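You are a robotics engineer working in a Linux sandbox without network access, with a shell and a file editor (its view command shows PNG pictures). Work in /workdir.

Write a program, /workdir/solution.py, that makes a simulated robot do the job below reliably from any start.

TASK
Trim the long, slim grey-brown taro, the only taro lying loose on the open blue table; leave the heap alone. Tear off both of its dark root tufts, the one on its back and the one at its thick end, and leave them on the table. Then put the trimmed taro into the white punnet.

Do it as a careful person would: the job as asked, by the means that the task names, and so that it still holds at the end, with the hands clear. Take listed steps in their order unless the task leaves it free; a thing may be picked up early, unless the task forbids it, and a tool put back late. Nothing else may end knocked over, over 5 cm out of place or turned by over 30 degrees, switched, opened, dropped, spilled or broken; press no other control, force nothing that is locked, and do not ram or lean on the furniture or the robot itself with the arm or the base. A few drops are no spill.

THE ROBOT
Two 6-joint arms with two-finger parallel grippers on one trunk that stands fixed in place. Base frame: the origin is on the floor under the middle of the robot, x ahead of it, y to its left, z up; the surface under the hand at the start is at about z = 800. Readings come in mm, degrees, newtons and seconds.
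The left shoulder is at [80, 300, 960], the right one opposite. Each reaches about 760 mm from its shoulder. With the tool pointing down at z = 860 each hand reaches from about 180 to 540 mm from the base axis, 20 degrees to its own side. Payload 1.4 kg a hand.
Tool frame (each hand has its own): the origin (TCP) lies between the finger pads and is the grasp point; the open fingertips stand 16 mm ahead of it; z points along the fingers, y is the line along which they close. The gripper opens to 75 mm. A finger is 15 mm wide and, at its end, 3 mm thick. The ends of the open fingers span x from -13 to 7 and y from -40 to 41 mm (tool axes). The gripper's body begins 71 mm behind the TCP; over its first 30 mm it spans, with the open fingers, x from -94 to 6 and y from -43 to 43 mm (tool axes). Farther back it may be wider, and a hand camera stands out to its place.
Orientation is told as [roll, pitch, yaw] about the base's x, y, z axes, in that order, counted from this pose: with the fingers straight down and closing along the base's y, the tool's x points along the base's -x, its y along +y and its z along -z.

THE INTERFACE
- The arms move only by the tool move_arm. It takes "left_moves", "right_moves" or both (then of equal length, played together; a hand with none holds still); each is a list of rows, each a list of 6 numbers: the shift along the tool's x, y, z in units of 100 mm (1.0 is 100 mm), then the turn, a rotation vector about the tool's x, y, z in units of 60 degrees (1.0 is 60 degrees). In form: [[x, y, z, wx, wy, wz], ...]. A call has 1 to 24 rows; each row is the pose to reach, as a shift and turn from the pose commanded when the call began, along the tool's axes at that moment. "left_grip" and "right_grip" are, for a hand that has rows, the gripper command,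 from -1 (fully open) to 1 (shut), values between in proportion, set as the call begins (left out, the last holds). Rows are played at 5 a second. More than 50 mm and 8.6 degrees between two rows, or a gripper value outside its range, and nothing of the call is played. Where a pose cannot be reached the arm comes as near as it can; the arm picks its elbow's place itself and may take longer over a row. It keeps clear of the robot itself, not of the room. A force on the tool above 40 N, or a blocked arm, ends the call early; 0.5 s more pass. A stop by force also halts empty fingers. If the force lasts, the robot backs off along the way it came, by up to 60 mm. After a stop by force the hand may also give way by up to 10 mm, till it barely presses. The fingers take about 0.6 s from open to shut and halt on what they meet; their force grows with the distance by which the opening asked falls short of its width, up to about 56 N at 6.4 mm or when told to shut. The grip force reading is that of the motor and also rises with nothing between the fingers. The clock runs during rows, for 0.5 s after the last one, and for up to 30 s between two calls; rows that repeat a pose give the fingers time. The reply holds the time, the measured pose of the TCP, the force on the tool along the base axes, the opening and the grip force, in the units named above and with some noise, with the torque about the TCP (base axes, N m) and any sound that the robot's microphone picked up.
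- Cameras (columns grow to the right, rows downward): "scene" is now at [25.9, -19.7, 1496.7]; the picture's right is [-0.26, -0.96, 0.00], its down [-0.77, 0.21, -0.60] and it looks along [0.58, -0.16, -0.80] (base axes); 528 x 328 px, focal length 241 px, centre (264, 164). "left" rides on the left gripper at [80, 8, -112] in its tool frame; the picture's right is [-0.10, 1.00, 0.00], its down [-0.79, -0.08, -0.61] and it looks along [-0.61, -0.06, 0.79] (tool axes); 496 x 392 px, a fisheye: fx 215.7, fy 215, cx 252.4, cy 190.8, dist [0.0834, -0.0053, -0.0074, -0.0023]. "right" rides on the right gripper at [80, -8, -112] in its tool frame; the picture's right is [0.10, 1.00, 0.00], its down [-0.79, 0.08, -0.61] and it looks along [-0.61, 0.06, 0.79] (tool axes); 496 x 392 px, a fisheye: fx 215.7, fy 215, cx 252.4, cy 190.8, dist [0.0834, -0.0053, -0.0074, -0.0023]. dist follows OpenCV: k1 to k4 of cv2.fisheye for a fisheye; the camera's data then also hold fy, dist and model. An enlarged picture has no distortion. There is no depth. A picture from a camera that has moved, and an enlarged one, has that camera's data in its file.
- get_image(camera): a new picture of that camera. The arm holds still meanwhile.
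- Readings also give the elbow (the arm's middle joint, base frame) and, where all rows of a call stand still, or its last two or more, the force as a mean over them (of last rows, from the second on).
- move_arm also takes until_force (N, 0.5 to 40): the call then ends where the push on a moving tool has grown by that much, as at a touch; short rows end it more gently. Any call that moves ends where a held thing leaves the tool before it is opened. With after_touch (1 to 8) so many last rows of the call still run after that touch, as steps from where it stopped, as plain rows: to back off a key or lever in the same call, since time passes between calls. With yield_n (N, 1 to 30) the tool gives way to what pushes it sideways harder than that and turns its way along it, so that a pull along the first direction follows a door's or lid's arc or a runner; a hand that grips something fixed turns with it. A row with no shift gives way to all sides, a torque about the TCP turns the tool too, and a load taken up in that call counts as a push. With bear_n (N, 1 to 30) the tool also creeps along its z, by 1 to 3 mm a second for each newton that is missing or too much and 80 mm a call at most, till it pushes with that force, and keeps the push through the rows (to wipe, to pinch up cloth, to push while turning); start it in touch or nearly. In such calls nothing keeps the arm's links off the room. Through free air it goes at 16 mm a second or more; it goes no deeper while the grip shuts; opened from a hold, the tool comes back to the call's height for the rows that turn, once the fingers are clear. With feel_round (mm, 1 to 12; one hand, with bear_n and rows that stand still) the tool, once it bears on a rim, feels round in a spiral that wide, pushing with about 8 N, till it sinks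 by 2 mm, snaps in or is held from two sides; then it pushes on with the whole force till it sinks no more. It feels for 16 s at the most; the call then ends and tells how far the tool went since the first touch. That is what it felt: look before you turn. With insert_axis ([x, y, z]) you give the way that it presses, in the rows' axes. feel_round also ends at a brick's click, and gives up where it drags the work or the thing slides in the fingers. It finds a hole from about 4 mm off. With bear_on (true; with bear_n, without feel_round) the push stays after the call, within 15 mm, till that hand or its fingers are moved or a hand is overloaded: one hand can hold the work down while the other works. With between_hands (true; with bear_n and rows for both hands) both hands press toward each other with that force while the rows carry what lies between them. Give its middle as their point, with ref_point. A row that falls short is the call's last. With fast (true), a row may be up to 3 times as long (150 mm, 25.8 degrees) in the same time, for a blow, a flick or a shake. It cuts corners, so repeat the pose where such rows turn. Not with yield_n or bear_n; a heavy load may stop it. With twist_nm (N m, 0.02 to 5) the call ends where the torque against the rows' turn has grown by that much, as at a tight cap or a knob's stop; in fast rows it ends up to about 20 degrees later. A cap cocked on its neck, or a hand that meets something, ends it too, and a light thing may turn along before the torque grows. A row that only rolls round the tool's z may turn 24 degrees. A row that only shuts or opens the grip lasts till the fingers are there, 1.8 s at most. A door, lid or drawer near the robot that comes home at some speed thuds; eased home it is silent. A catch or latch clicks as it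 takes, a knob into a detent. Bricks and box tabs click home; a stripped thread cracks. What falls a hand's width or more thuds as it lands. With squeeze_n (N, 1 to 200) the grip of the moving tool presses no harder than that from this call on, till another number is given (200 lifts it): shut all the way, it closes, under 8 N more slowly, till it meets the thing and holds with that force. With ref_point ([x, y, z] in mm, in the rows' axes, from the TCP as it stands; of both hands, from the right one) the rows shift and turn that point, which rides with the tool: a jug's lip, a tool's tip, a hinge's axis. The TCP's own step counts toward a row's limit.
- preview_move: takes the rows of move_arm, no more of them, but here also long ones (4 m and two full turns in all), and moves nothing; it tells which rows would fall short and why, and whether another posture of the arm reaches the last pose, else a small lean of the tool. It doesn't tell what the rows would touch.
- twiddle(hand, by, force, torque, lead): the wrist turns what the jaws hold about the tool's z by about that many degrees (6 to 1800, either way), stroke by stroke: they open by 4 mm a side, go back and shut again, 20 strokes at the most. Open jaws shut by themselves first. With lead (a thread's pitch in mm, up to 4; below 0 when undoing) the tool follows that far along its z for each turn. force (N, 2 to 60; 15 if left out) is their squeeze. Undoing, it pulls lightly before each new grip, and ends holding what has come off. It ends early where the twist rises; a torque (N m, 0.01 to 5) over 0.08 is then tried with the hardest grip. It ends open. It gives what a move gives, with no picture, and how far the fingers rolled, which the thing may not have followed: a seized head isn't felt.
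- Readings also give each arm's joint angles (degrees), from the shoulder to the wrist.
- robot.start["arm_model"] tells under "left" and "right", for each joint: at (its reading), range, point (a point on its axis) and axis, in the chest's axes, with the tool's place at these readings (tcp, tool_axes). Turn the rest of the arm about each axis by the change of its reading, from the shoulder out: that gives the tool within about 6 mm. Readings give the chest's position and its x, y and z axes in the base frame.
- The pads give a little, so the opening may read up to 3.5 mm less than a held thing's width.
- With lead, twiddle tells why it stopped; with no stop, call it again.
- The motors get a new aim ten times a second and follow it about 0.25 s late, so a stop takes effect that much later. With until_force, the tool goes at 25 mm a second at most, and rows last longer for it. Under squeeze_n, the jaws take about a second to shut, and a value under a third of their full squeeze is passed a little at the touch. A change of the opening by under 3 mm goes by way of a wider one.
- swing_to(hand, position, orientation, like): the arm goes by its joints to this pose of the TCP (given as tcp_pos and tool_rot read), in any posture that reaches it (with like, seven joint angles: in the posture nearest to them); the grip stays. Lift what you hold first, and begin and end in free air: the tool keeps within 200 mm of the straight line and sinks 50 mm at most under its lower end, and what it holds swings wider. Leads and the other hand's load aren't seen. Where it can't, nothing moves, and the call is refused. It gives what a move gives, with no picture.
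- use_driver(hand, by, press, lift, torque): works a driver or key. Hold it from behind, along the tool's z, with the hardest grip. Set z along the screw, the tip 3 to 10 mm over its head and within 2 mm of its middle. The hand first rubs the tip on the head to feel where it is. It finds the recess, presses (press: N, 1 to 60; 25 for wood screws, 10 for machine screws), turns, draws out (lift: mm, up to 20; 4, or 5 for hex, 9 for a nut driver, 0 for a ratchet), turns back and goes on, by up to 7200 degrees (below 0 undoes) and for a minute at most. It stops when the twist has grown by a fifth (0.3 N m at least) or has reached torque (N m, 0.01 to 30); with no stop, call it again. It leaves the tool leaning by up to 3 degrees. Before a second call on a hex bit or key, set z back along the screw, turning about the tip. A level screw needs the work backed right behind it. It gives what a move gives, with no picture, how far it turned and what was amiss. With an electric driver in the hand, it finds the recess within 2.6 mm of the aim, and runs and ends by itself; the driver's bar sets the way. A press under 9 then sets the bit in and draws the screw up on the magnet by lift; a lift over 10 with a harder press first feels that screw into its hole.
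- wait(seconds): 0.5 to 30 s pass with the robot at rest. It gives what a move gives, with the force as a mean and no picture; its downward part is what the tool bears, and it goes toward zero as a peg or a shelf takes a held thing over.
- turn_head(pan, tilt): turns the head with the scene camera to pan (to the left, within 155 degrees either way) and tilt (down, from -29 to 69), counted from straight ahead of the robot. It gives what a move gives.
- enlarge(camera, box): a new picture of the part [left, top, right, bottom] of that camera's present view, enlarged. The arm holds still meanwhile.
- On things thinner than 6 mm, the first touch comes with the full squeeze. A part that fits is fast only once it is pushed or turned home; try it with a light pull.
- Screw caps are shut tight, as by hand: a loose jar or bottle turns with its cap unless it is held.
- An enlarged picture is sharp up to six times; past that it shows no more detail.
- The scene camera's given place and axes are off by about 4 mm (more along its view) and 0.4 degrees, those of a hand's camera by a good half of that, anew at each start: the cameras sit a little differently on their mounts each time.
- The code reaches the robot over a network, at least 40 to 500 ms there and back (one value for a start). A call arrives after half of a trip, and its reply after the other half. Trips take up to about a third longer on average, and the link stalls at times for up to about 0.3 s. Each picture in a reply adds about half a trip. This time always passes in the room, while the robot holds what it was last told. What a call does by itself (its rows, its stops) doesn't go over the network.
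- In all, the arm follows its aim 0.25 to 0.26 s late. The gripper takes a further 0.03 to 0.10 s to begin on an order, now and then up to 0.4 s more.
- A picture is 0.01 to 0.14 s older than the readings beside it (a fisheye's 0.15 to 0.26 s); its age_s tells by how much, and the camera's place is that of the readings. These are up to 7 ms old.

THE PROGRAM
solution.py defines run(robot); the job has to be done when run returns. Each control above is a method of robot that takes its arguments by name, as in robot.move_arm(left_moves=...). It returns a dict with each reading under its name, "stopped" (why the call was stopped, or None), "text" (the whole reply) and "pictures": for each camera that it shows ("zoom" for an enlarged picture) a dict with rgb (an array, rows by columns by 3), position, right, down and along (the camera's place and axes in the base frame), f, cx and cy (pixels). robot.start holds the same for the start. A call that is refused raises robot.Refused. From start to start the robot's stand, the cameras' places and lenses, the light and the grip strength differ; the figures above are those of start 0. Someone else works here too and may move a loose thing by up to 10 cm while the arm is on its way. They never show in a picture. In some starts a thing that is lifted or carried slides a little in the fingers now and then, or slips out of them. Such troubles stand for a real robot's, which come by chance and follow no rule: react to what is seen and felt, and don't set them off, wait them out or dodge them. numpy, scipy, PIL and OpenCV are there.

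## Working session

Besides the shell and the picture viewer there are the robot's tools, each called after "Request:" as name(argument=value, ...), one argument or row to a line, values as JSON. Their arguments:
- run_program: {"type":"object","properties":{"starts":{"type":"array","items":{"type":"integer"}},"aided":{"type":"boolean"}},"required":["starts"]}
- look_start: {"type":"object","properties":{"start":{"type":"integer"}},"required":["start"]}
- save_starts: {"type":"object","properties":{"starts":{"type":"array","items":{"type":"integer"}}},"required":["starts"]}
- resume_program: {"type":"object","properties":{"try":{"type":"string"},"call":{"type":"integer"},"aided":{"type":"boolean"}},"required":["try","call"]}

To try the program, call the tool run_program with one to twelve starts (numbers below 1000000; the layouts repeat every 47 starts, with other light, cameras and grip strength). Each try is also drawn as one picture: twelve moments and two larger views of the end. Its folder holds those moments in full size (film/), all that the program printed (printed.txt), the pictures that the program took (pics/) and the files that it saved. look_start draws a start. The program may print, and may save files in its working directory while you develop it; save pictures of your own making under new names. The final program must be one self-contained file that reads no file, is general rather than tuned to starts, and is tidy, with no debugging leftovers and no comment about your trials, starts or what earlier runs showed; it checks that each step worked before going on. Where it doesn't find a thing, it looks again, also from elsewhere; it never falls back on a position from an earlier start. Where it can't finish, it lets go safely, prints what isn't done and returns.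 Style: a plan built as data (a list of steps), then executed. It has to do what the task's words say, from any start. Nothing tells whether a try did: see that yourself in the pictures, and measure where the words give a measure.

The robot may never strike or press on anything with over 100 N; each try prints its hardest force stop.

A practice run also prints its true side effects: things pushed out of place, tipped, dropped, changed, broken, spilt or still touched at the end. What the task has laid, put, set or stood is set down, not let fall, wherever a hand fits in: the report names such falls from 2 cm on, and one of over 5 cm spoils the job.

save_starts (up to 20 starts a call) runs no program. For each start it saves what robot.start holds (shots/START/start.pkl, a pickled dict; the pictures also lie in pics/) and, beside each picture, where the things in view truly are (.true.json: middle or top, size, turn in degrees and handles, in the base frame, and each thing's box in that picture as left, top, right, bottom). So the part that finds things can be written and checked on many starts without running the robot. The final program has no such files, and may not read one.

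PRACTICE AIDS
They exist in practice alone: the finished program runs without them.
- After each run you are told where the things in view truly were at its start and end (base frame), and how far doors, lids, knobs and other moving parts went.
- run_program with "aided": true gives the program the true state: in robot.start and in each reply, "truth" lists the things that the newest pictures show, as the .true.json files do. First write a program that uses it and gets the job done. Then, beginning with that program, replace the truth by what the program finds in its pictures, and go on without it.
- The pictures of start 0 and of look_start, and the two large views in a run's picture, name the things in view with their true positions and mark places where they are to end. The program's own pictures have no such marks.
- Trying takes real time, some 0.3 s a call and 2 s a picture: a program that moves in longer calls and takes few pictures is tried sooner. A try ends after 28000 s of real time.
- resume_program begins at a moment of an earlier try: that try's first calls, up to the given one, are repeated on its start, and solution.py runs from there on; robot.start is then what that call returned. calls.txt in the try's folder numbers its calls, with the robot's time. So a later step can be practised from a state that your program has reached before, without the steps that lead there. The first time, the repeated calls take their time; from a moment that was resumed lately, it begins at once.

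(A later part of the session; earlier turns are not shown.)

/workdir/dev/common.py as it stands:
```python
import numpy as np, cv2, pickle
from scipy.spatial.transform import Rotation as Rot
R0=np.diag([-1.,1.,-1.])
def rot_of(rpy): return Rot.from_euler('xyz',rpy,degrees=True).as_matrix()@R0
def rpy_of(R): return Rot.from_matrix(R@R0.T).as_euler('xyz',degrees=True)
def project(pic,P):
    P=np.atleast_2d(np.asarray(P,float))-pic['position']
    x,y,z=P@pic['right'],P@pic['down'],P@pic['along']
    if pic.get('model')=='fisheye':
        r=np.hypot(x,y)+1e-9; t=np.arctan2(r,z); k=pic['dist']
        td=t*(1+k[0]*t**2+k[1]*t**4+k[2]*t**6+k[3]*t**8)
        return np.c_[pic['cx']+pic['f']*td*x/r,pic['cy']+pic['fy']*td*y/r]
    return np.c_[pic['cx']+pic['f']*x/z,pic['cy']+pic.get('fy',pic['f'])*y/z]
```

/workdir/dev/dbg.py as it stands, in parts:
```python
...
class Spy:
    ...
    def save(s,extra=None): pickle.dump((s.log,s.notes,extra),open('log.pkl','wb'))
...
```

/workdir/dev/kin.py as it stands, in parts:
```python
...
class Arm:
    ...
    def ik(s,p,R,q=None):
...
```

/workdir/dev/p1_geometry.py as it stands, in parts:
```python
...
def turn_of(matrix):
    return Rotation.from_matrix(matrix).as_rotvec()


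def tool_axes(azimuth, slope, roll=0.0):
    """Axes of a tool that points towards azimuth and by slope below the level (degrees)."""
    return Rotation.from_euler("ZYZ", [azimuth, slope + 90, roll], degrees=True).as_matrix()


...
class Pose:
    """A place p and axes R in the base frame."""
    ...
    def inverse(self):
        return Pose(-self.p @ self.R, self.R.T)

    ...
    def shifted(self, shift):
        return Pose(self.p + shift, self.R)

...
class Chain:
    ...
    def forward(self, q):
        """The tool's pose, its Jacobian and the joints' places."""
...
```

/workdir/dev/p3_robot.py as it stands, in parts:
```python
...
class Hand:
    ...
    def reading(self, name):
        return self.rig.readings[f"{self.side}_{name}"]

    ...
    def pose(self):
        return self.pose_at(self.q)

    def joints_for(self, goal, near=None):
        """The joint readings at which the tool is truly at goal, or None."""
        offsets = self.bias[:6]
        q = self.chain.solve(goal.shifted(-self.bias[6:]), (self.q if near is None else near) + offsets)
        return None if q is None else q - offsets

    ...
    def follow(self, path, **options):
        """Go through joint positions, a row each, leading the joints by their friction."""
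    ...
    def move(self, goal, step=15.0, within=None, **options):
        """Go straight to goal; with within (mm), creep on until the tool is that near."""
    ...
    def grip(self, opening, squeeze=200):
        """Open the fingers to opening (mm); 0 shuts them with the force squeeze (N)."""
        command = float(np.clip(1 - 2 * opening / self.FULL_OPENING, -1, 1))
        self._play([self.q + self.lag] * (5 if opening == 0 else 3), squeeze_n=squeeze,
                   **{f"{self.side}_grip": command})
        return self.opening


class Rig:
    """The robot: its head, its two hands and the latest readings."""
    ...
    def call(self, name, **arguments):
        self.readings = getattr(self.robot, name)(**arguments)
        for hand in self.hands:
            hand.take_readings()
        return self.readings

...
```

View /tmp/m.png

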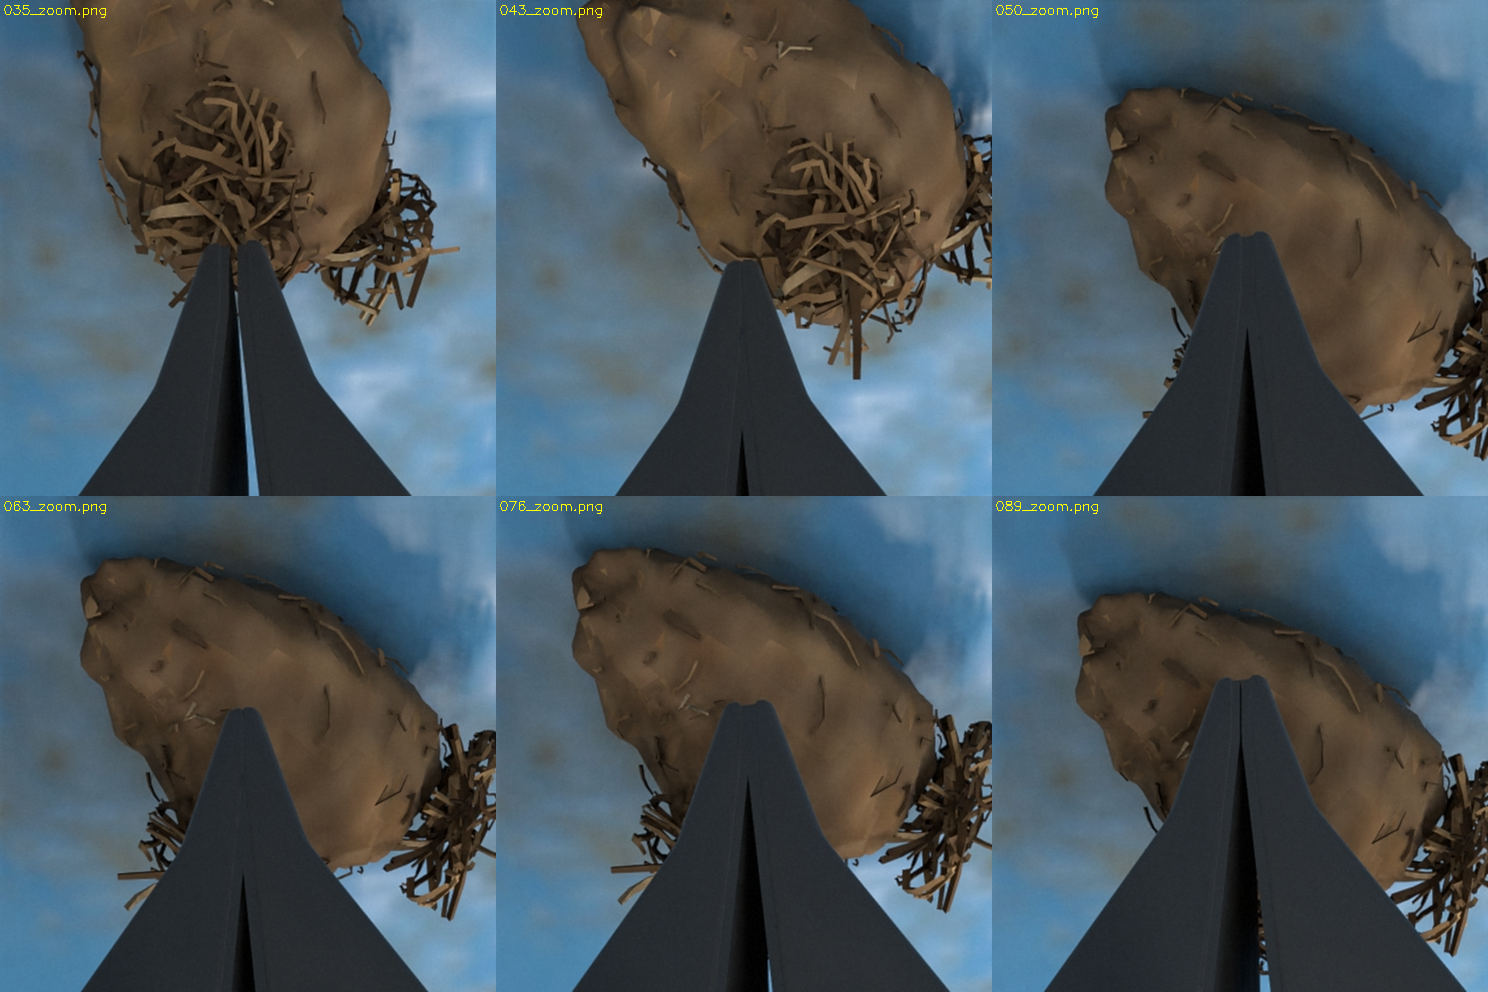

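```bash
cd /workdir/dev; cat > /tmp/t.py <<'E'
import pickle,sys,numpy as np
sys.path.insert(0,'/workdir/dev')
from kin import *
np.set_printoptions(precision=2,suppress=True,linewidth=220)
log,_,_=pickle.load(open(sys.argv[1]+'/log.pkl','rb'))
h=sys.argv[2]
st=log[0][2]; A=Arm(st,h); p=np.array(st[h+'_tcp_pos']);R=rot_of(st[h+'_tool_rot']); q0=None
for i,(n,kw,r) in enumerate(log):
    if n!='move_arm' or h+'_moves' not in kw: continue
    d=np.array(kw[h+'_moves'][-1]); p=p+R@d[:3]*100; R=R@Rot.from_rotvec(np.radians(d[3:]*60)).as_matrix()
    pm=np.array(r[h+'_tcp_pos']);Rm=rot_of(r[h+'_tool_rot'])
    if r['stopped']: p,R=pm,Rm
    qc,_=A.ik(p,R); qm,_=A.ik(pm,Rm)
    print(i,r['time_s'],len(kw[h+'_moves']),{k:round(v,1) for k,v in kw.items() if 'moves' not in k},'cmd',d[:3]*100,'pos',pm,'lag',np.degrees(qc-qm),'F',r[h+'_contact_force'],r[h+'_gripper_width'],bool(r['stopped']))
E
python3 /tmp/t.py ../runs/010_start0 left
```

```text
12 9.8 16 {} cmd [-112.99 -181.64  -17.43] pos [511.  117.4 907.2] lag [ 0.12  0.85 -0.98  0.71 -0.4  -0.2 ] F [-10.6, 4.7, -2.6] 75.0 False
14 12.1 3 {} cmd [ 0.38 -4.21 21.73] pos [508.1 114.1 875.7] lag [ 0.14 -1.21  0.54 -0.14 -0.45  0.18] F [13.5, -4.9, 0.7] 75.0 False
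15 13.0 1 {} cmd [ 0.52  0.53 -6.4 ] pos [506.6 115.  880.7] lag [-0.06 -0.87 -0.34  0.33 -0.49  0.3 ] F [0.0, 0.7, -1.1] 75.0 False
16 14.0 1 {} cmd [ 1.83 -0.15  3.01] pos [506.7 115.9 882.9] lag [-0.1   0.04 -0.75  0.53 -0.54  0.12] F [-4.0, 1.3, -1.5] 75.0 False
17 14.9 1 {} cmd [-2.36  1.99  1.5 ] pos [510.7 112.9 887.6] lag [ 0.04  0.26  0.11  0.07 -0.31 -0.03] F [6.7, -2.9, 1.1] 75.0 False
18 15.8 1 {} cmd [ 3.84 -2.79  5.32] pos [508.  114.7 884.2] lag [ 0.04  0.28  0.72 -0.56  0.01 -0.  ] F [-0.9, 1.7, 1.2] 75.0 False
19 16.8 1 {} cmd [ 0.2  -0.14  2.34] pos [508.1 114.1 881.9] lag [-0.08  0.25  0.76 -0.53 -0.24 -0.14] F [-4.2, 2.2, -0.2] 75.0 False
21 19.2 3 {'squeeze_n': 200, 'left_grip': -0.2} cmd [0. 0. 0.] pos [508.5 114.2 881.2] lag [-0.02  0.19  0.72 -0.37 -0.15 -0.19] F [0.8, 0.1, 1.0] 45.0 False
22 20.6 3 {} cmd [ 2.95 -0.56  9.7 ] pos [506.9 116.2 866.1] lag [ 0.02 -0.11  0.15 -0.17 -0.06  0.2 ] F [2.4, -0.9, 1.2] 45.0 False
23 21.5 1 {} cmd [-4.41  1.03 -7.19] pos [505.  115.1 867.1] lag [ 0.09 -0.53 -0.63  0.09 -0.1   0.4 ] F [5.3, -2.6, -0.7] 45.0 False
24 22.4 1 {} cmd [ 0.25  5.08 -4.26] pos [508.  115.7 869.9] lag [-0.03 -0.69 -0.67 -0.12 -0.1   0.07] F [4.9, -2.9, -1.3] 45.0 False
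25 23.5 1 {} cmd [-2.1  -1.5   0.93] pos [509.3 114.  873. ] lag [ 0.2  -0.63  0.03 -0.32  0.01 -0.09] F [3.3, -1.6, -0.8] 45.0 False
26 24.4 1 {} cmd [ 2.38 -2.11  3.84] pos [509.6 113.5 872.2] lag [ 0.18 -0.67  0.9  -0.65  0.33  0.17] F [8.3, -4.3, 0.6] 45.0 False
27 25.3 1 {} cmd [ 2.24 -1.78  1.47] pos [506.3 115.5 867.5] lag [-0.   -0.6   0.14 -0.24  0.04  0.27] F [6.3, -1.9, -0.3] 45.0 False
29 30.6 5 {'squeeze_n': 10, 'left_grip': 1.0} cmd [0. 0. 0.] pos [507.1 115.8 873.1] lag [ 0.06  0.02  0.28 -0.44  0.    0.04] F [0.2, 1.0, 0.2] 0.9 False
32 33.0 3 {'squeeze_n': 200, 'left_grip': -0.2} cmd [0. 0. 0.] pos [507.1 116.  873. ] lag [ 0.09  0.04  0.22 -0.4   0.    0.06] F [-3.2, 2.6, -0.7] 44.9 False
33 33.9 1 {} cmd [-2.15  1.57  5.97] pos [510.2 113.3 872.6] lag [ 0.07  0.91 -0.28  0.02 -0.36  0.05] F [-4.0, 1.9, 0.9] 44.9 False
34 34.8 1 {} cmd [ 3.45 -2.89  3.61] pos [507.8 114.7 868.5] lag [ 0.01  1.08 -0.52  0.33 -0.16  0.25] F [-9.8, 4.7, -1.4] 44.9 False
36 39.0 5 {'squeeze_n': 10, 'left_grip': 1.0} cmd [0. 0. 0.] pos [509.2 116.2 872.9] lag [0. 0. 0. 0. 0. 0.] F [0.2, -0.8, 0.5] 0.0 True
39 41.4 3 {'squeeze_n': 200, 'left_grip': -0.2} cmd [0. 0. 0.] pos [508.4 116.3 871.9] lag [-0.05  0.05 -0.31  0.13 -0.06 -0.02] F [0.9, -0.4, 0.0] 44.7 False
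40 42.5 2 {} cmd [ 2.19 -3.26 14.71] pos [508.3 114.8 864.4] lag [-0.18  0.9  -0.19  0.26 -0.48 -0.27] F [0.4, 0.2, 1.8] 44.7 False
42 47.7 5 {'squeeze_n': 10, 'left_grip': 1.0} cmd [0. 0. 0.] pos [505.2 115.5 858.8] lag [-0.1   0.4  -0.5   0.03 -0.02 -0.04] F [-0.5, 0.1, -0.6] 0.0 False
45 50.0 3 {'squeeze_n': 200, 'left_grip': -0.2} cmd [0. 0. 0.] pos [505.2 115.3 857.8] lag [-0.13  0.34 -0.62  0.22 -0.03 -0.06] F [-1.7, 0.3, 0.6] 44.5 False
46 50.9 1 {} cmd [ 0.02  2.84 -4.59] pos [505.2 116.7 858.4] lag [-0.02  0.24 -1.3   0.34  0.52  0.31] F [-1.1, 1.0, -1.1] 44.5 False
47 51.9 1 {} cmd [-3.58  1.66 -1.24] pos [507.7 114.4 861.7] lag [ 0.11  0.35 -1.2   0.31  0.43  0.19] F [-5.2, 1.7, -1.1] 44.5 False
48 52.8 1 {} cmd [2.33 0.4  1.3 ] pos [508.3 115.5 861.8] lag [-0.07  0.37 -0.86  0.07  0.18 -0.11] F [-2.1, 1.6, 0.3] 44.5 False
49 53.8 1 {} cmd [-0.88 -1.39  2.1 ] pos [509.3 114.2 862.9] lag [-0.02  0.39 -0.22 -0.16  0.04 -0.04] F [0.5, 0.2, 1.0] 44.5 False
50 54.7 1 {} cmd [ 1.85 -1.77  1.97] pos [507.7 116.1 856.9] lag [ 0.06  0.45 -1.16  0.77  0.15  0.32] F [2.5, 0.0, 0.4] 44.5 False
51 55.6 1 {} cmd [-3.41  0.16 -4.25] pos [507.2 114.9 860.7] lag [ 0.23  0.38 -1.24  0.68  0.27  0.29] F [-7.3, 3.5, -2.0] 44.5 False
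53 60.9 5 {'squeeze_n': 10, 'left_grip': 1.0} cmd [0. 0. 0.] pos [508.1 114.  860.8] lag [ 0.17  0.04 -0.6   0.37  0.27  0.34] F [2.1, -0.4, 0.9] 0.0 False
56 63.2 3 {'squeeze_n': 200, 'left_grip': -0.2} cmd [0. 0. 0.] pos [508.  114.1 860.8] lag [ 0.18  0.08 -0.67  0.42  0.26  0.24] F [-0.3, -0.5, 0.8] 44.9 False
57 64.2 1 {} cmd [3.46 0.69 2.22] pos [507.7 115.9 855.6] lag [ 0.   -0.36 -0.41  0.2   0.27  0.12] F [7.2, -3.0, -0.1] 44.9 False
58 65.1 1 {} cmd [-2.22 -0.17 -4.06] pos [506.8 114.6 858.5] lag [-0.05 -0.53 -0.44  0.18  0.14  0.07] F [-3.4, 2.0, -2.2] 44.9 False
59 66.0 1 {} cmd [2.55 1.73 0.53] pos [509.7 115.8 860.7] lag [-0.1  -0.69  0.55 -0.5   0.21  0.02] F [5.0, -2.7, 0.1] 44.9 False
60 67.1 1 {} cmd [-2.29 -2.98  2.45] pos [506.6 114.8 854.8] lag [ 0.14 -0.92  0.13 -0.15  0.42  0.1 ] F [-4.5, 1.6, -0.7] 44.9 False
61 68.0 1 {} cmd [ 0.8   3.14 -6.35] pos [508.  116.7 858.5] lag [ 0.08 -1.03 -0.24 -0.02  0.45  0.23] F [-1.6, -0.3, -2.9] 44.9 False
62 68.9 1 {} cmd [-2.57 -0.6   2.08] pos [508.2 114.3 859.9] lag [ 0.21 -1.13  0.64 -0.87  0.58  0.38] F [-6.6, 3.8, -1.7] 44.9 False
64 74.0 5 {'squeeze_n': 10, 'left_grip': 1.0} cmd [0. 0. 0.] pos [509.3 114.1 861.9] lag [ 0.14 -0.88  0.6  -0.62  0.25  0.05] F [2.5, -1.3, -0.4] 0.0 False
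67 76.1 3 {'squeeze_n': 200, 'left_grip': -0.2} cmd [0. 0. 0.] pos [509.7 113.7 861.6] lag [ 0.12 -0.77  0.33 -0.21  0.24 -0.11] F [3.6, -2.1, 0.3] 45.0 False
68 77.2 2 {} cmd [ 4.11 -3.42 11.47] pos [507.8 114.1 854.5] lag [-0.11  0.    0.07  0.02 -0.03 -0.14] F [3.3, -1.7, 1.4] 45.0 False
69 78.3 1 {} cmd [ 0.21  2.55 -3.7 ] pos [509.9 115.2 860.1] lag [-0.02  0.21  0.13 -0.25  0.22  0.06] F [1.4, -0.9, 0.2] 45.0 False
70 79.3 1 {} cmd [-1.49 -3.73  6.42] pos [509.  113.3 856.8] lag [ 0.11  0.22  0.75 -0.54  0.05  0.26] F [0.2, 0.7, 0.6] 45.0 False
71 80.3 1 {} cmd [ 3.81 -2.33 -0.03] pos [506.9 114.6 854.8] lag [-0.12  0.33  0.28  0.23  0.12  0.11] F [5.4, -2.0, 1.4] 45.0 False
72 81.2 1 {} cmd [-1.12  3.74 -3.21] pos [507.8 115.9 856.6] lag [-0.14  0.12  0.29 -0.37 -0.17 -0.3 ] F [-7.1, 3.4, -1.2] 45.0 False
73 82.1 1 {} cmd [-2.94 -1.38 -0.09] pos [508.1 113.7 854.7] lag [ 0.04 -0.54  0.92 -0.48 -0.11 -0.29] F [1.4, -0.2, 0.8] 45.0 False
75 87.3 5 {'squeeze_n': 10, 'left_grip': 1.0} cmd [0. 0. 0.] pos [506.7 115.2 849.6] lag [ 0.13 -0.47 -0.37  0.45 -0.07  0.15] F [1.9, -0.2, -0.1] 0.1 False
78 89.8 5 {'squeeze_n': 200, 'left_grip': 1.0} cmd [0. 0. 0.] pos [506.7 115.2 849.7] lag [ 0.13 -0.46 -0.35  0.43 -0.07  0.15] F [2.1, 0.2, 0.1] 0.1 False
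81 92.6 7 {} cmd [ -3.37   2.56 -19.48] pos [505.4 115.5 864.5] lag [-0.04 -1.13 -0.27 -0.09 -0.14  0.41] F [-0.6, -0.4, -2.3] 0.1 False
84 94.6 3 {} cmd [ 3.92 -0.5  11.15] pos [507.1 115.6 857.3] lag [-0.04 -1.04  0.61 -0.58  0.14  0.3 ] F [5.3, -3.3, -0.5] 0.1 False
85 96.1 3 {'squeeze_n': 200, 'left_grip': -0.2} cmd [0. 0. 0.] pos [507.  115.7 857.1] lag [-0.03 -1.01  0.51 -0.51  0.14  0.3 ] F [0.5, -1.6, -0.3] 45.1 False
86 98.0 6 {} cmd [-12.09   3.35 -50.85] pos [506.  115.2 908.5] lag [ 0.17  0.12 -1.72  0.99  0.38 -0.02] F [-3.1, 1.7, -2.4] 45.1 False
```

```bash
cd /workdir/dev; cat p1_geometry.py p2_pictures.py p3_robot.py dbg.py > ../solution.py; cat >> ../solution.py <<'E'
def run(robot):
    spy=Spy(robot); rig=Rig(spy); H=rig.right
    rng=np.random.default_rng(1)
    H.move(Pose([400,-150,930],tool_axes(50,50)),25)
    base=Pose([440,20,900],tool_axes(90,30))
    H.move(base,25); H.grip(40)
    def raw(dq_list,**kw):
        o=H.chain.forward(H.q)[0].inverse()
        P=[o@H.chain.forward(H.q+d)[0] for d in dq_list]
        rig.call('move_arm',right_moves=[[*(p.p/100),*(np.degrees(turn_of(p.R))/60)] for p in P],**kw)
    def err(g): return H.pose.p-g.p
    for name in ['plain1','plain4','lag4','dither']:
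        for k in range(4):
            g=base.shifted(rng.normal(0,5,3))
            H.move(g.shifted(base.R@[0,0,-25]),10)
            H.move(g,5)
            es=[np.linalg.norm(err(g))]
            for it in range(6):
                d=H.joints_for(g)-H.q
                if name=='plain1': raw([d])
                if name=='plain4': raw([d*(i+1)/4 for i in range(4)])
                if name=='lag4': H.follow([H.q+d*(i+1)/4 for i in range(4)])
                if name=='dither':
                    A=np.radians([0.4,0.8,-0.8,0.6,0.6,0.5])
                    raw([(d if it else 0*d)+A*(-1)**i*(1-i/8) for i in range(9)])
                es.append(np.linalg.norm(err(g)))
            p=H.pose.p; F=H.reading('contact_force')
            if k%2: raw([np.zeros(6)]*5,right_grip=1.0,squeeze_n=10)
            else: raw([np.zeros(6)]*5,right_grip=1.0,squeeze_n=200)
            print(name,np.array(es),'F',F,'| shut',10 if k%2 else 200,H.pose.p-p,H.reading('contact_force'),rig.readings['stopped'])
            H.grip(40)
    spy.save()
E
```

```text
(no output)
```

Request:
run_program(
  starts=[0,22],
  aided=true,
)

```text
start 0: the program ran to its end; ended at 291 s after 163 calls; force stops 0; side effects: none; picture: runs/011_start0/film.png
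truly, at the start (base frame, mm): slim grey stray taro middle [507.0, 126.0, 817.0], turned -90.0 degrees; punnet middle [635.0, -80.0, 827.0], turned -90.0 degrees; right work glove middle [470.0, -396.0, 804.0], turned -94.0 degrees; top root tuft middle [508.0, 124.0, 845.0], turned -90.0 degrees; side root tuft middle [519.0, 91.0, 823.0], turned -90.0 degrees; left work glove middle [654.0, -395.0, 804.0], turned -87.0 degrees; mud cake middle [573.0, 513.0, 804.0], turned -80.0 degrees; mud cake middle [467.0, 644.0, 805.0], turned -105.0 degrees; scrubbing brush middle [797.0, 341.0, 842.0], turned -15.0 degrees; hand brush middle [820.0, -360.0, 839.0], turned -86.0 degrees
truly, at the end (base frame, mm): slim grey stray taro middle [507.0, 126.0, 817.0], turned -90.0 degrees; punnet middle [635.0, -80.0, 827.0], turned -90.0 degrees; side root tuft middle [519.0, 91.0, 823.0], turned -90.0 degrees; top root tuft middle [508.0, 124.0, 845.0], turned -90.0 degrees; mud cake middle [573.0, 513.0, 804.0], turned -80.0 degrees; mud cake middle [467.0, 644.0, 805.0], turned -105.0 degrees; scrubbing brush middle [797.0, 341.0, 842.0], turned -15.0 degrees; right work glove middle [470.0, -396.0, 804.0], turned -94.0 degrees
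plain1 [3.8 2.  0.8 1.  0.7 0.9 1. ] F [2.1, 0.1, 1.3] | shut 200 [ 0.1 -0.1 -0.5] [0.6, -0.1, 0.3] None
plain1 [2.6 4.1 1.5 0.7 0.8 2.5 1.4] F [3.6, 0.4, -0.1] | shut 10 [-1.  -0.1 -0.1] [-0.1, -0.4, -1.7] None
plain1 [4.9 2.6 2.5 2.4 2.4 3.9 3. ] F [-2.3, -0.6, -1.9] | shut 200 [-0.3  0.6  0.2] [0.5, 1.3, -1.0] None
plain1 [8.7 1.5 1.3 1.  1.2 2.9 3.3] F [-1.8, -0.7, -3.0] | shut 10 [0.3 0.7 1.2] [1.7, 0.2, -1.1] None
plain4 [8.2 2.2 0.7 3.  2.1 1.  1.1] F [4.9, 2.3, 0.3] | shut 200 [-1.3  0.4 -0.9] [0.8, 0.5, -0.9] None
plain4 [5.1 3.7 3.4 1.4 1.1 1.1 0.8] F [0.6, -0.2, 0.7] | shut 10 [-0.6  0.  -0.4] [-0.6, -1.0, 1.0] None
plain4 [3.1 1.5 1.3 1.  1.  1.  1.2] F [0.8, 0.4, -1.1] | shut 200 [-1.7 -1.  -0.9] [-2.0, -0.5, -1.0] None
plain4 [4.4 5.9 1.1 2.4 2.  2.  1.3] F [-1.0, 0.3, -0.3] | shut 10 [-0.3  0.7 -0.1] [2.7, 0.6, 0.6] None
lag4 [6.9 2.4 1.5 1.4 0.5 0.5 0.6] F [-2.5, -0.7, 0.2] | shut 200 [-0.5 -0.1 -0.3] [-1.4, 0.3, -0.8] None
lag4 [2.6 0.9 1.6 1.  2.5 1.7 2.7] F [2.4, 0.6, -1.4] | shut 10 [-0.5  0.2  0.4] [1.9, 1.2, 0.1] None
lag4 [3.2 0.8 1.  2.2 0.9 1.  1.2] F [3.2, -0.2, 0.5] | shut 200 [-1.8 -0.4 -2.6] [4.3, 1.0, -0.6] None
lag4 [7.  1.6 1.  2.6 0.6 0.8 0.8] F [0.1, 0.7, 0.1] | shut 10 [ 1.  -0.5 -1.7] [1.0, -0.8, -0.7] None
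dither [4.5 5.7 1.3 0.4 0.9 0.9 0.7] F [2.2, 0.6, 0.6] | shut 200 [ 0.2 -0.4  0.1] [0.9, 0.1, 0.2] None
dither [11.5 11.   1.6  0.4  0.8  0.7  1.9] F [-2.2, -0.5, -0.6] | shut 10 [0.2 0.5 0.6] [0.6, 0.8, -0.7] None
dither [6.3 3.3 0.9 1.  2.6 2.2 0.9] F [3.3, 1.4, -0.3] | shut 200 [-0.2 -0.  -0.1] [1.2, 0.0, -0.8] None
dither [7.4 5.6 1.7 5.  1.5 1.7 2.6] F [2.8, 0.6, -0.7] | shut 10 [-0.2 -0.1 -0.1] [3.4, 1.9, -0.3] None

start 22: the program ran to its end; ended at 272 s after 163 calls; force stops 0; side effects: none; picture: runs/011_start22/film.png
truly, at the start (base frame, mm): slim grey stray taro middle [557.0, 126.0, 817.0], turned -90.0 degrees; punnet middle [685.0, -80.0, 827.0], turned -90.0 degrees; right work glove middle [520.0, -396.0, 804.0], turned -94.0 degrees; top root tuft middle [558.0, 124.0, 845.0], turned -90.0 degrees; side root tuft middle [569.0, 91.0, 823.0], turned -90.0 degrees; mud cake middle [623.0, 513.0, 804.0], turned -80.0 degrees; left work glove middle [704.0, -395.0, 804.0], turned -87.0 degrees; mud cake middle [517.0, 644.0, 805.0], turned -105.0 degrees
truly, at the end (base frame, mm): slim grey stray taro middle [557.0, 126.0, 817.0], turned -90.0 degrees; punnet middle [685.0, -80.0, 827.0], turned -90.0 degrees; side root tuft middle [569.0, 91.0, 823.0], turned -90.0 degrees; top root tuft middle [558.0, 124.0, 845.0], turned -90.0 degrees; mud cake middle [623.0, 513.0, 804.0], turned -80.0 degrees; mud cake middle [517.0, 644.0, 805.0], turned -105.0 degrees; right work glove middle [520.0, -396.0, 804.0], turned -94.0 degrees
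plain1 [2.8 2.9 2.1 1.4 3.6 2.4 2.3] F [1.1, 0.5, -1.4] | shut 200 [-0.  -0.1  0.1] [1.8, 0.2, -0.2] None
plain1 [4.6 3.4 1.4 1.4 1.  1.1 1.2] F [-1.8, -0.8, -0.1] | shut 10 [-0.2  0.1  0. ] [-1.9, -0.9, 0.3] None
plain1 [3.7 5.2 1.6 1.3 2.1 2.1 1.9] F [-2.4, -1.6, -0.5] | shut 200 [ 0.1 -0.3  0.1] [-2.8, -1.3, -0.1] None
plain1 [6.5 2.7 1.8 1.8 3.1 2.4 1.5] F [-1.1, -0.5, -2.2] | shut 10 [3.2 0.8 1.5] [1.4, 0.0, 0.2] None
plain4 [8.  3.9 1.9 0.6 0.6 1.2 1. ] F [1.5, 0.2, -0.4] | shut 200 [ 0.  -0.1 -0.2] [2.0, 0.4, 0.4] None
plain4 [3.9 3.2 2.9 1.7 0.9 1.  1. ] F [-1.2, -0.6, 0.6] | shut 10 [-0.5 -0.  -0. ] [-0.2, 0.3, 0.4] None
plain4 [3.7 1.  0.9 1.1 0.7 0.8 0.7] F [-2.3, 0.0, 0.5] | shut 200 [-0.2  0.2 -0. ] [-1.4, -1.0, 0.9] None
plain4 [4.6 1.1 1.7 0.9 1.2 1.1 1.3] F [-1.9, -0.3, 0.7] | shut 10 [-0.5  0.1 -0.8] [-1.5, -0.8, 0.0] None
lag4 [3.6 2.9 2.3 2.7 1.6 1.  1.3] F [-2.3, -0.8, -0.8] | shut 200 [1.  0.3 0.3] [0.5, 0.5, -0.6] None
lag4 [2.3 1.  2.4 3.1 0.8 0.7 1.1] F [3.0, 1.4, -1.5] | shut 10 [ 0.1 -0.4  0.1] [-1.4, -0.1, -0.8] None
lag4 [4.3 1.6 1.3 1.7 1.8 1.3 0.9] F [-2.6, -1.0, -1.2] | shut 200 [-0.1  0.2  1.2] [-3.1, 0.0, -1.2] None
lag4 [8.1 1.7 3.6 3.3 1.6 1.2 1.9] F [0.9, 0.8, -1.9] | shut 10 [-1.  -0.9 -1.5] [0.4, 1.2, -1.1] None
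dither [2.9 4.3 3.9 1.8 1.9 0.9 2.3] F [0.7, 0.3, -0.6] | shut 200 [ 0.7 -0.   0.1] [2.5, 1.2, -0.6] None
dither [5.7 4.9 0.5 1.9 0.8 1.5 0.5] F [1.0, 1.4, -0.5] | shut 10 [-0.1  0.  -0.1] [0.2, -0.8, -0.2] None
dither [5.7 2.7 0.5 1.8 1.  1.1 0.6] F [-0.4, 0.0, -0.2] | shut 200 [0.9 0.3 0.5] [0.7, 0.7, 0.1] None
dither [6.  2.4 3.  2.4 3.6 2.5 2.8] F [3.3, 1.2, -0.5] | shut 10 [ 0.3 -0.2  0.1] [1.2, -0.2, -1.0] None
```

```bash
cd /workdir; cat runs/011_start0/printed.txt runs/011_start22/printed.txt
```

```text
plain1 [3.8 2.  0.8 1.  0.7 0.9 1. ] F [2.1, 0.1, 1.3] | shut 200 [ 0.1 -0.1 -0.5] [0.6, -0.1, 0.3] None
plain1 [2.6 4.1 1.5 0.7 0.8 2.5 1.4] F [3.6, 0.4, -0.1] | shut 10 [-1.  -0.1 -0.1] [-0.1, -0.4, -1.7] None
plain1 [4.9 2.6 2.5 2.4 2.4 3.9 3. ] F [-2.3, -0.6, -1.9] | shut 200 [-0.3  0.6  0.2] [0.5, 1.3, -1.0] None
plain1 [8.7 1.5 1.3 1.  1.2 2.9 3.3] F [-1.8, -0.7, -3.0] | shut 10 [0.3 0.7 1.2] [1.7, 0.2, -1.1] None
plain4 [8.2 2.2 0.7 3.  2.1 1.  1.1] F [4.9, 2.3, 0.3] | shut 200 [-1.3  0.4 -0.9] [0.8, 0.5, -0.9] None
plain4 [5.1 3.7 3.4 1.4 1.1 1.1 0.8] F [0.6, -0.2, 0.7] | shut 10 [-0.6  0.  -0.4] [-0.6, -1.0, 1.0] None
plain4 [3.1 1.5 1.3 1.  1.  1.  1.2] F [0.8, 0.4, -1.1] | shut 200 [-1.7 -1.  -0.9] [-2.0, -0.5, -1.0] None
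plain4 [4.4 5.9 1.1 2.4 2.  2.  1.3] F [-1.0, 0.3, -0.3] | shut 10 [-0.3  0.7 -0.1] [2.7, 0.6, 0.6] None
lag4 [6.9 2.4 1.5 1.4 0.5 0.5 0.6] F [-2.5, -0.7, 0.2] | shut 200 [-0.5 -0.1 -0.3] [-1.4, 0.3, -0.8] None
lag4 [2.6 0.9 1.6 1.  2.5 1.7 2.7] F [2.4, 0.6, -1.4] | shut 10 [-0.5  0.2  0.4] [1.9, 1.2, 0.1] None
lag4 [3.2 0.8 1.  2.2 0.9 1.  1.2] F [3.2, -0.2, 0.5] | shut 200 [-1.8 -0.4 -2.6] [4.3, 1.0, -0.6] None
lag4 [7.  1.6 1.  2.6 0.6 0.8 0.8] F [0.1, 0.7, 0.1] | shut 10 [ 1.  -0.5 -1.7] [1.0, -0.8, -0.7] None
dither [4.5 5.7 1.3 0.4 0.9 0.9 0.7] F [2.2, 0.6, 0.6] | shut 200 [ 0.2 -0.4  0.1] [0.9, 0.1, 0.2] None
dither [11.5 11.   1.6  0.4  0.8  0.7  1.9] F [-2.2, -0.5, -0.6] | shut 10 [0.2 0.5 0.6] [0.6, 0.8, -0.7] None
dither [6.3 3.3 0.9 1.  2.6 2.2 0.9] F [3.3, 1.4, -0.3] | shut 200 [-0.2 -0.  -0.1] [1.2, 0.0, -0.8] None
dither [7.4 5.6 1.7 5.  1.5 1.7 2.6] F [2.8, 0.6, -0.7] | shut 10 [-0.2 -0.1 -0.1] [3.4, 1.9, -0.3] None
plain1 [2.8 2.9 2.1 1.4 3.6 2.4 2.3] F [1.1, 0.5, -1.4] | shut 200 [-0.  -0.1  0.1] [1.8, 0.2, -0.2] None
plain1 [4.6 3.4 1.4 1.4 1.  1.1 1.2] F [-1.8, -0.8, -0.1] | shut 10 [-0.2  0.1  0. ] [-1.9, -0.9, 0.3] None
plain1 [3.7 5.2 1.6 1.3 2.1 2.1 1.9] F [-2.4, -1.6, -0.5] | shut 200 [ 0.1 -0.3  0.1] [-2.8, -1.3, -0.1] None
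plain1 [6.5 2.7 1.8 1.8 3.1 2.4 1.5] F [-1.1, -0.5, -2.2] | shut 10 [3.2 0.8 1.5] [1.4, 0.0, 0.2] None
plain4 [8.  3.9 1.9 0.6 0.6 1.2 1. ] F [1.5, 0.2, -0.4] | shut 200 [ 0.  -0.1 -0.2] [2.0, 0.4, 0.4] None
plain4 [3.9 3.2 2.9 1.7 0.9 1.  1. ] F [-1.2, -0.6, 0.6] | shut 10 [-0.5 -0.  -0. ] [-0.2, 0.3, 0.4] None
plain4 [3.7 1.  0.9 1.1 0.7 0.8 0.7] F [-2.3, 0.0, 0.5] | shut 200 [-0.2  0.2 -0. ] [-1.4, -1.0, 0.9] None
plain4 [4.6 1.1 1.7 0.9 1.2 1.1 1.3] F [-1.9, -0.3, 0.7] | shut 10 [-0.5  0.1 -0.8] [-1.5, -0.8, 0.0] None
lag4 [3.6 2.9 2.3 2.7 1.6 1.  1.3] F [-2.3, -0.8, -0.8] | shut 200 [1.  0.3 0.3] [0.5, 0.5, -0.6] None
lag4 [2.3 1.  2.4 3.1 0.8 0.7 1.1] F [3.0, 1.4, -1.5] | shut 10 [ 0.1 -0.4  0.1] [-1.4, -0.1, -0.8] None
lag4 [4.3 1.6 1.3 1.7 1.8 1.3 0.9] F [-2.6, -1.0, -1.2] | shut 200 [-0.1  0.2  1.2] [-3.1, 0.0, -1.2] None
lag4 [8.1 1.7 3.6 3.3 1.6 1.2 1.9] F [0.9, 0.8, -1.9] | shut 10 [-1.  -0.9 -1.5] [0.4, 1.2, -1.1] None
dither [2.9 4.3 3.9 1.8 1.9 0.9 2.3] F [0.7, 0.3, -0.6] | shut 200 [ 0.7 -0.   0.1] [2.5, 1.2, -0.6] None
dither [5.7 4.9 0.5 1.9 0.8 1.5 0.5] F [1.0, 1.4, -0.5] | shut 10 [-0.1  0.  -0.1] [0.2, -0.8, -0.2] None
dither [5.7 2.7 0.5 1.8 1.  1.1 0.6] F [-0.4, 0.0, -0.2] | shut 200 [0.9 0.3 0.5] [0.7, 0.7, 0.1] None
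dither [6.  2.4 3.  2.4 3.6 2.5 2.8] F [3.3, 1.2, -0.5] | shut 10 [ 0.3 -0.2  0.1] [1.2, -0.2, -1.0] None
```

```bash
cd /workdir/dev; cat > /tmp/t.py <<'E'
import pickle,sys,numpy as np
sys.path.insert(0,'/workdir/dev')
from kin import *
np.set_printoptions(precision=2,suppress=True,linewidth=220)
for run in ['011_start0','011_start22']:
    log,_,_=pickle.load(open('../runs/'+run+'/log.pkl','rb'))
    h='right'
    st=log[0][2]; A=Arm(st,h); p=np.array(st[h+'_tcp_pos']);R=rot_of(st[h+'_tool_rot']); qm0=qc0=A.at
    for i,(n,kw,r) in enumerate(log):
        if n!='move_arm' or h+'_moves' not in kw: continue
        d=np.array(kw[h+'_moves'][-1]); p=p+R@d[:3]*100; R=R@Rot.from_rotvec(np.radians(d[3:]*60)).as_matrix()
        pm=np.array(r[h+'_tcp_pos']);Rm=rot_of(r[h+'_tool_rot'])
        qc,_=A.ik(p,R,qc0); qm,_=A.ik(pm,Rm,qm0)
        if i<(45 if run=='011_start0' else 0): print(i,len(kw[h+'_moves']),'dc',np.degrees(qc-qc0),'dm',np.degrees(qm-qm0),'lag',np.degrees(qc-qm),'err',pm-p)
        qc0,qm0=qc,qm
E
python3 /tmp/t.py
```

```text
1 11 dc [ 17.74 -26.2   27.95 -37.48 -20.78 -25.77] dm [ 17.4  -26.07  27.89 -36.94 -20.32 -25.82] lag [ 0.35 -0.13  0.06 -0.53 -0.46  0.05] err [-0.18 -3.79 -1.69]
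2 8 dc [  9.83  30.53 -23.2   -9.97 -30.16 -18.04] dm [  9.84  29.95 -23.22  -9.97 -30.36 -18.03] lag [ 0.34  0.45  0.08 -0.53 -0.26  0.04] err [ 1.75 -2.98  2.8 ]
3 3 dc [0. 0. 0. 0. 0. 0.] dm [ 0.06 -0.08  0.09 -0.17  0.12  0.11] lag [ 0.28  0.54 -0.01 -0.36 -0.37 -0.07] err [ 1.75 -2.68  3.1 ]
4 3 dc [-2.78 -3.18  0.24  4.75 -1.36 -2.77] dm [-2.49 -1.84  0.2   4.2  -1.45 -2.78] lag [-0.01 -0.8   0.02  0.2  -0.28 -0.06] err [ 0.52 -0.33 -6.34]
5 5 dc [ 3.16  3.37 -1.35 -5.34  2.41  3.82] dm [ 2.85  1.82 -0.69 -4.51  1.84  3.09] lag [ 0.3   0.75 -0.64 -0.63  0.29  0.66] err [-2.24 -3.65  1.68]
6 1 dc [-0.06  0.54 -0.08 -0.08 -0.1   0.37] dm [ 0.01  0.46  0.03 -0.77 -0.07  0.67] lag [ 0.24  0.83 -0.74  0.06  0.26  0.37] err [-1.25 -2.46  3.03]
7 1 dc [-0.06  0.09 -0.09  0.67 -0.03 -0.28] dm [-0.07  0.09 -0.13  0.48 -0.03 -0.12] lag [ 0.25  0.83 -0.71  0.24  0.26  0.21] err [-0.66 -2.16  3.55]
8 1 dc [ 0.01  0.01  0.03  0.19 -0.   -0.17] dm [-0.02 -0.02  0.05 -0.08  0.05  0.08] lag [ 0.28  0.86 -0.72  0.51  0.21 -0.04] err [ 0.12 -2.06  4.1 ]
9 1 dc [ 0.03  0.03 -0.02  0.27 -0.05 -0.25] dm [ 0.12  0.16 -0.3   0.73  0.02 -0.19] lag [ 0.19  0.73 -0.44  0.05  0.14 -0.09] err [-0.4  -1.67  3.73]
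10 1 dc [-0.09 -0.13  0.28 -0.45 -0.07 -0.07] dm [-0.04  0.03  0.02 -0.39 -0.04 -0.01] lag [ 0.15  0.57 -0.19 -0.01  0.11 -0.15] err [ 0.17 -0.98  3.78]
11 1 dc [-0.05 -0.16  0.26 -0.06 -0.03 -0.05] dm [ 0.07 -0.08  0.21 -0.3   0.12  0.17] lag [ 0.03  0.5  -0.14  0.23 -0.03 -0.37] err [0.44 0.02 3.62]
12 5 dc [0. 0. 0. 0. 0. 0.] dm [ 0.01  0.05 -0.02  0.05  0.09 -0.1 ] lag [ 0.02  0.45 -0.12  0.18 -0.12 -0.26] err [ 0.54 -0.08  3.12]
13 3 dc [0. 0. 0. 0. 0. 0.] dm [-0.04 -0.03  0.19  0.26  0.01 -0.18] lag [ 0.06  0.48 -0.31 -0.08 -0.13 -0.08] err [-0.56 -1.18  1.82]
14 3 dc [-2.73 -5.33  3.81  4.08 -2.2  -3.16] dm [-2.23 -4.28  3.35  3.39 -1.57 -2.67] lag [-0.44 -0.56  0.15  0.61 -0.77 -0.57] err [ 0.78  2.61 -3.71]
15 6 dc [ 3.22  3.61 -1.54 -5.55  2.42  3.94] dm [ 2.51  2.45 -1.32 -3.7   1.36  2.69] lag [ 0.27  0.6  -0.08 -1.23  0.3   0.67] err [-1.78 -3.08  2.57]
16 1 dc [ 0.2   0.25  0.15 -1.05  0.32  0.69] dm [ 0.2   0.25  0.17 -2.31  0.29  1.3 ] lag [ 0.27  0.59 -0.1   0.03  0.34  0.06] err [ 1.04 -1.2   4.81]
17 1 dc [ 0.   -0.03  0.05  1.14  0.05 -0.54] dm [ 0.14  0.08  0.05  1.22  0.24 -0.46] lag [ 0.14  0.49 -0.09 -0.05  0.15 -0.02] err [ 0.37 -0.71  3.55]
18 1 dc [-0.13 -0.1  -0.02 -0.03 -0.19 -0.11] dm [-0.08 -0.02 -0.04 -0.12 -0.02 -0.01] lag [ 0.08  0.4  -0.07  0.04 -0.01 -0.12] err [ 0.58 -0.44  2.92]
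19 1 dc [-0.06 -0.08  0.02  0.09 -0.17 -0.1 ] dm [ 0.01 -0.01  0.04 -0.04  0.    0.01] lag [ 0.02  0.33 -0.09  0.17 -0.18 -0.22] err [ 0.69 -0.17  2.18]
20 1 dc [-0.06 -0.07 -0.02  0.13 -0.17 -0.11] dm [-0.12  0.08  0.03  0.43 -0.1  -0.42] lag [ 0.07  0.17 -0.14 -0.13 -0.26  0.09] err [ 0.21 -1.3  -0.05]
21 1 dc [ 0.05 -0.16 -0.05 -0.3  -0.08  0.31] dm [ 0.11 -0.06  0.06 -0.42  0.01  0.32] lag [ 0.02  0.08 -0.26 -0.01 -0.35  0.08] err [-0.17 -1.22 -1.39]
22 5 dc [0. 0. 0. 0. 0. 0.] dm [-0.02 -0.02  0.08  0.09 -0.26  0.03] lag [ 0.04  0.09 -0.34 -0.09 -0.09  0.06] err [-1.17 -1.32 -1.49]
23 3 dc [0. 0. 0. 0. 0. 0.] dm [-0.   -0.02  0.05 -0.01 -0.01  0.03] lag [ 0.05  0.11 -0.39 -0.08 -0.08  0.02] err [-1.37 -1.42 -1.59]
24 3 dc [-3.67 -3.12 -0.77  6.22 -2.53 -4.45] dm [-3.46 -2.44 -0.34  5.69 -2.13 -4.28] lag [-0.16 -0.57 -0.81  0.45 -0.47 -0.15] err [-2.65 -0.87 -9.15]
25 6 dc [ 3.21  3.66 -0.74 -5.48  2.44  3.91] dm [ 2.79  2.44 -0.79 -4.88  1.46  3.35] lag [ 0.25  0.64 -0.76 -0.15  0.5   0.41] err [-2.55 -2.64  1.22]
26 1 dc [ 0.2   0.53 -0.04 -0.01  0.57  0.32] dm [ 0.12  0.75 -0.57  0.15  0.65  0.09] lag [ 0.33  0.42 -0.24 -0.32  0.42  0.64] err [-0.05 -2.41  2.1 ]
27 1 dc [ 0.09 -0.21  0.53 -0.19 -0.08  0.25] dm [ 0.06 -0.05 -0.    0.05  0.16  0.14] lag [ 0.36  0.26  0.29 -0.55  0.19  0.76] err [ 2.24 -2.12  3.06]
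28 1 dc [ 0.03 -0.17  0.53 -0.24 -0.23  0.12] dm [ 0.34 -0.02  0.47 -0.41 -0.01  0.19] lag [ 0.05  0.11  0.35 -0.37 -0.04  0.68] err [ 1.54 -0.02  2.21]
29 1 dc [-0.31 -0.15  0.08  0.17 -0.22 -0.08] dm [-0.19 -0.01  0.49 -0.71  0.01  0.53] lag [-0.07 -0.04 -0.06  0.51 -0.27  0.08] err [ 1.33  0.67 -0.1 ]
30 1 dc [-0.12 -0.14 -0.41  0.87 -0.24 -0.6 ] dm [-0.11  0.07 -0.21  1.1  -0.39 -0.33] lag [-0.08 -0.25 -0.26  0.28 -0.11 -0.2 ] err [-1.    0.07 -3.13]
31 1 dc [-0.01 -0.2  -0.23 -0.17  0.15 -0.29] dm [ 0.04 -0.09 -0.03 -0.05  0.27  0.01] lag [-0.14 -0.36 -0.46  0.16 -0.23 -0.5 ] err [-2.59 -0.43 -5.59]
32 5 dc [0. 0. 0. 0. 0. 0.] dm [ 0.08  0.02 -0.09  0.08 -0.01 -0.03] lag [-0.22 -0.38 -0.37  0.08 -0.22 -0.47] err [-2.89  0.17 -5.39]
33 3 dc [0. 0. 0. 0. 0. 0.] dm [-0.05 -0.05  0.06 -0.1   0.06 -0.06] lag [-0.17 -0.34 -0.43  0.17 -0.28 -0.41] err [-2.39 -0.23 -5.29]
34 3 dc [-3.89 -3.18 -0.83  6.54 -2.91 -4.91] dm [-3.81 -2.8  -0.97  6.17 -2.79 -5.1 ] lag [-0.25 -0.72 -0.28  0.54 -0.4  -0.22] err [-0.73  1.03 -7.02]
35 7 dc [ 3.23  3.55 -0.38 -5.66  2.43  4.31] dm [ 2.72  2.   -0.02 -4.85  1.78  3.73] lag [ 0.26  0.83 -0.64 -0.26  0.25  0.36] err [-1.68 -2.82  2.87]
36 1 dc [ 0.41  1.16 -0.24 -0.29  0.47  0.45] dm [ 0.45  1.49 -0.53 -0.24  0.41  0.1 ] lag [ 0.22  0.5  -0.36 -0.31  0.31  0.71] err [-0.83 -2.04  1.94]
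37 1 dc [-0.03 -0.33  0.31 -0.07  0.07  0.35] dm [ 0.   -0.01 -0.04  0.1   0.12  0.47] lag [ 0.19  0.19 -0.01 -0.47  0.26  0.6 ] err [-0.2  -1.49  1.  ]
38 1 dc [-0.03 -0.32  0.36 -0.18 -0.05 -0.11] dm [-0.07  0.01 -0.05  0.08 -0.17 -0.11] lag [ 0.22 -0.15  0.4  -0.72  0.38  0.6 ] err [ 0.53 -1.13  0.37]
39 1 dc [ 0.04 -0.33  0.4  -0.25  0.12  0.  ] dm [ 0.01 -0.03  0.11 -0.18  0.07  0.13] lag [ 0.25 -0.45  0.68 -0.79  0.44  0.48] err [ 1.26 -0.78 -0.46]
40 1 dc [ 0.02 -0.3   0.29 -0.07  0.06 -0.12] dm [ 0.16 -0.16  0.66 -0.68  0.56  0.38] lag [ 0.11 -0.59  0.31 -0.18 -0.07 -0.02] err [ 1.1  -0.63 -3.39]
41 1 dc [-0.14 -0.15 -0.35  0.59 -0.51 -0.49] dm [-0.07 -0.1   0.06  0.37 -0.09 -0.39] lag [ 0.04 -0.64 -0.1   0.04 -0.48 -0.12] err [ 0.26 -1.45 -6.43]
42 5 dc [0. 0. 0. 0. 0. 0.] dm [-0.02  0.   -0.11 -0.07 -0.3  -0.17] lag [ 0.06 -0.65  0.01  0.12 -0.18  0.05] err [ 0.56 -0.75 -5.23]
43 3 dc [0. 0. 0. 0. 0. 0.] dm [ 0.05 -0.02  0.02 -0.04  0.03  0.05] lag [ 0.01 -0.63 -0.    0.15 -0.21 -0.  ] err [ 0.36 -0.45 -5.13]
44 3 dc [-3.11 -4.18  3.24  4.21 -2.43 -3.74] dm [-2.91 -4.01  3.08  3.95 -2.13 -3.71] lag [-0.18 -0.8   0.16  0.41 -0.51 -0.03] err [ 1.37  0.99 -5.39]
```

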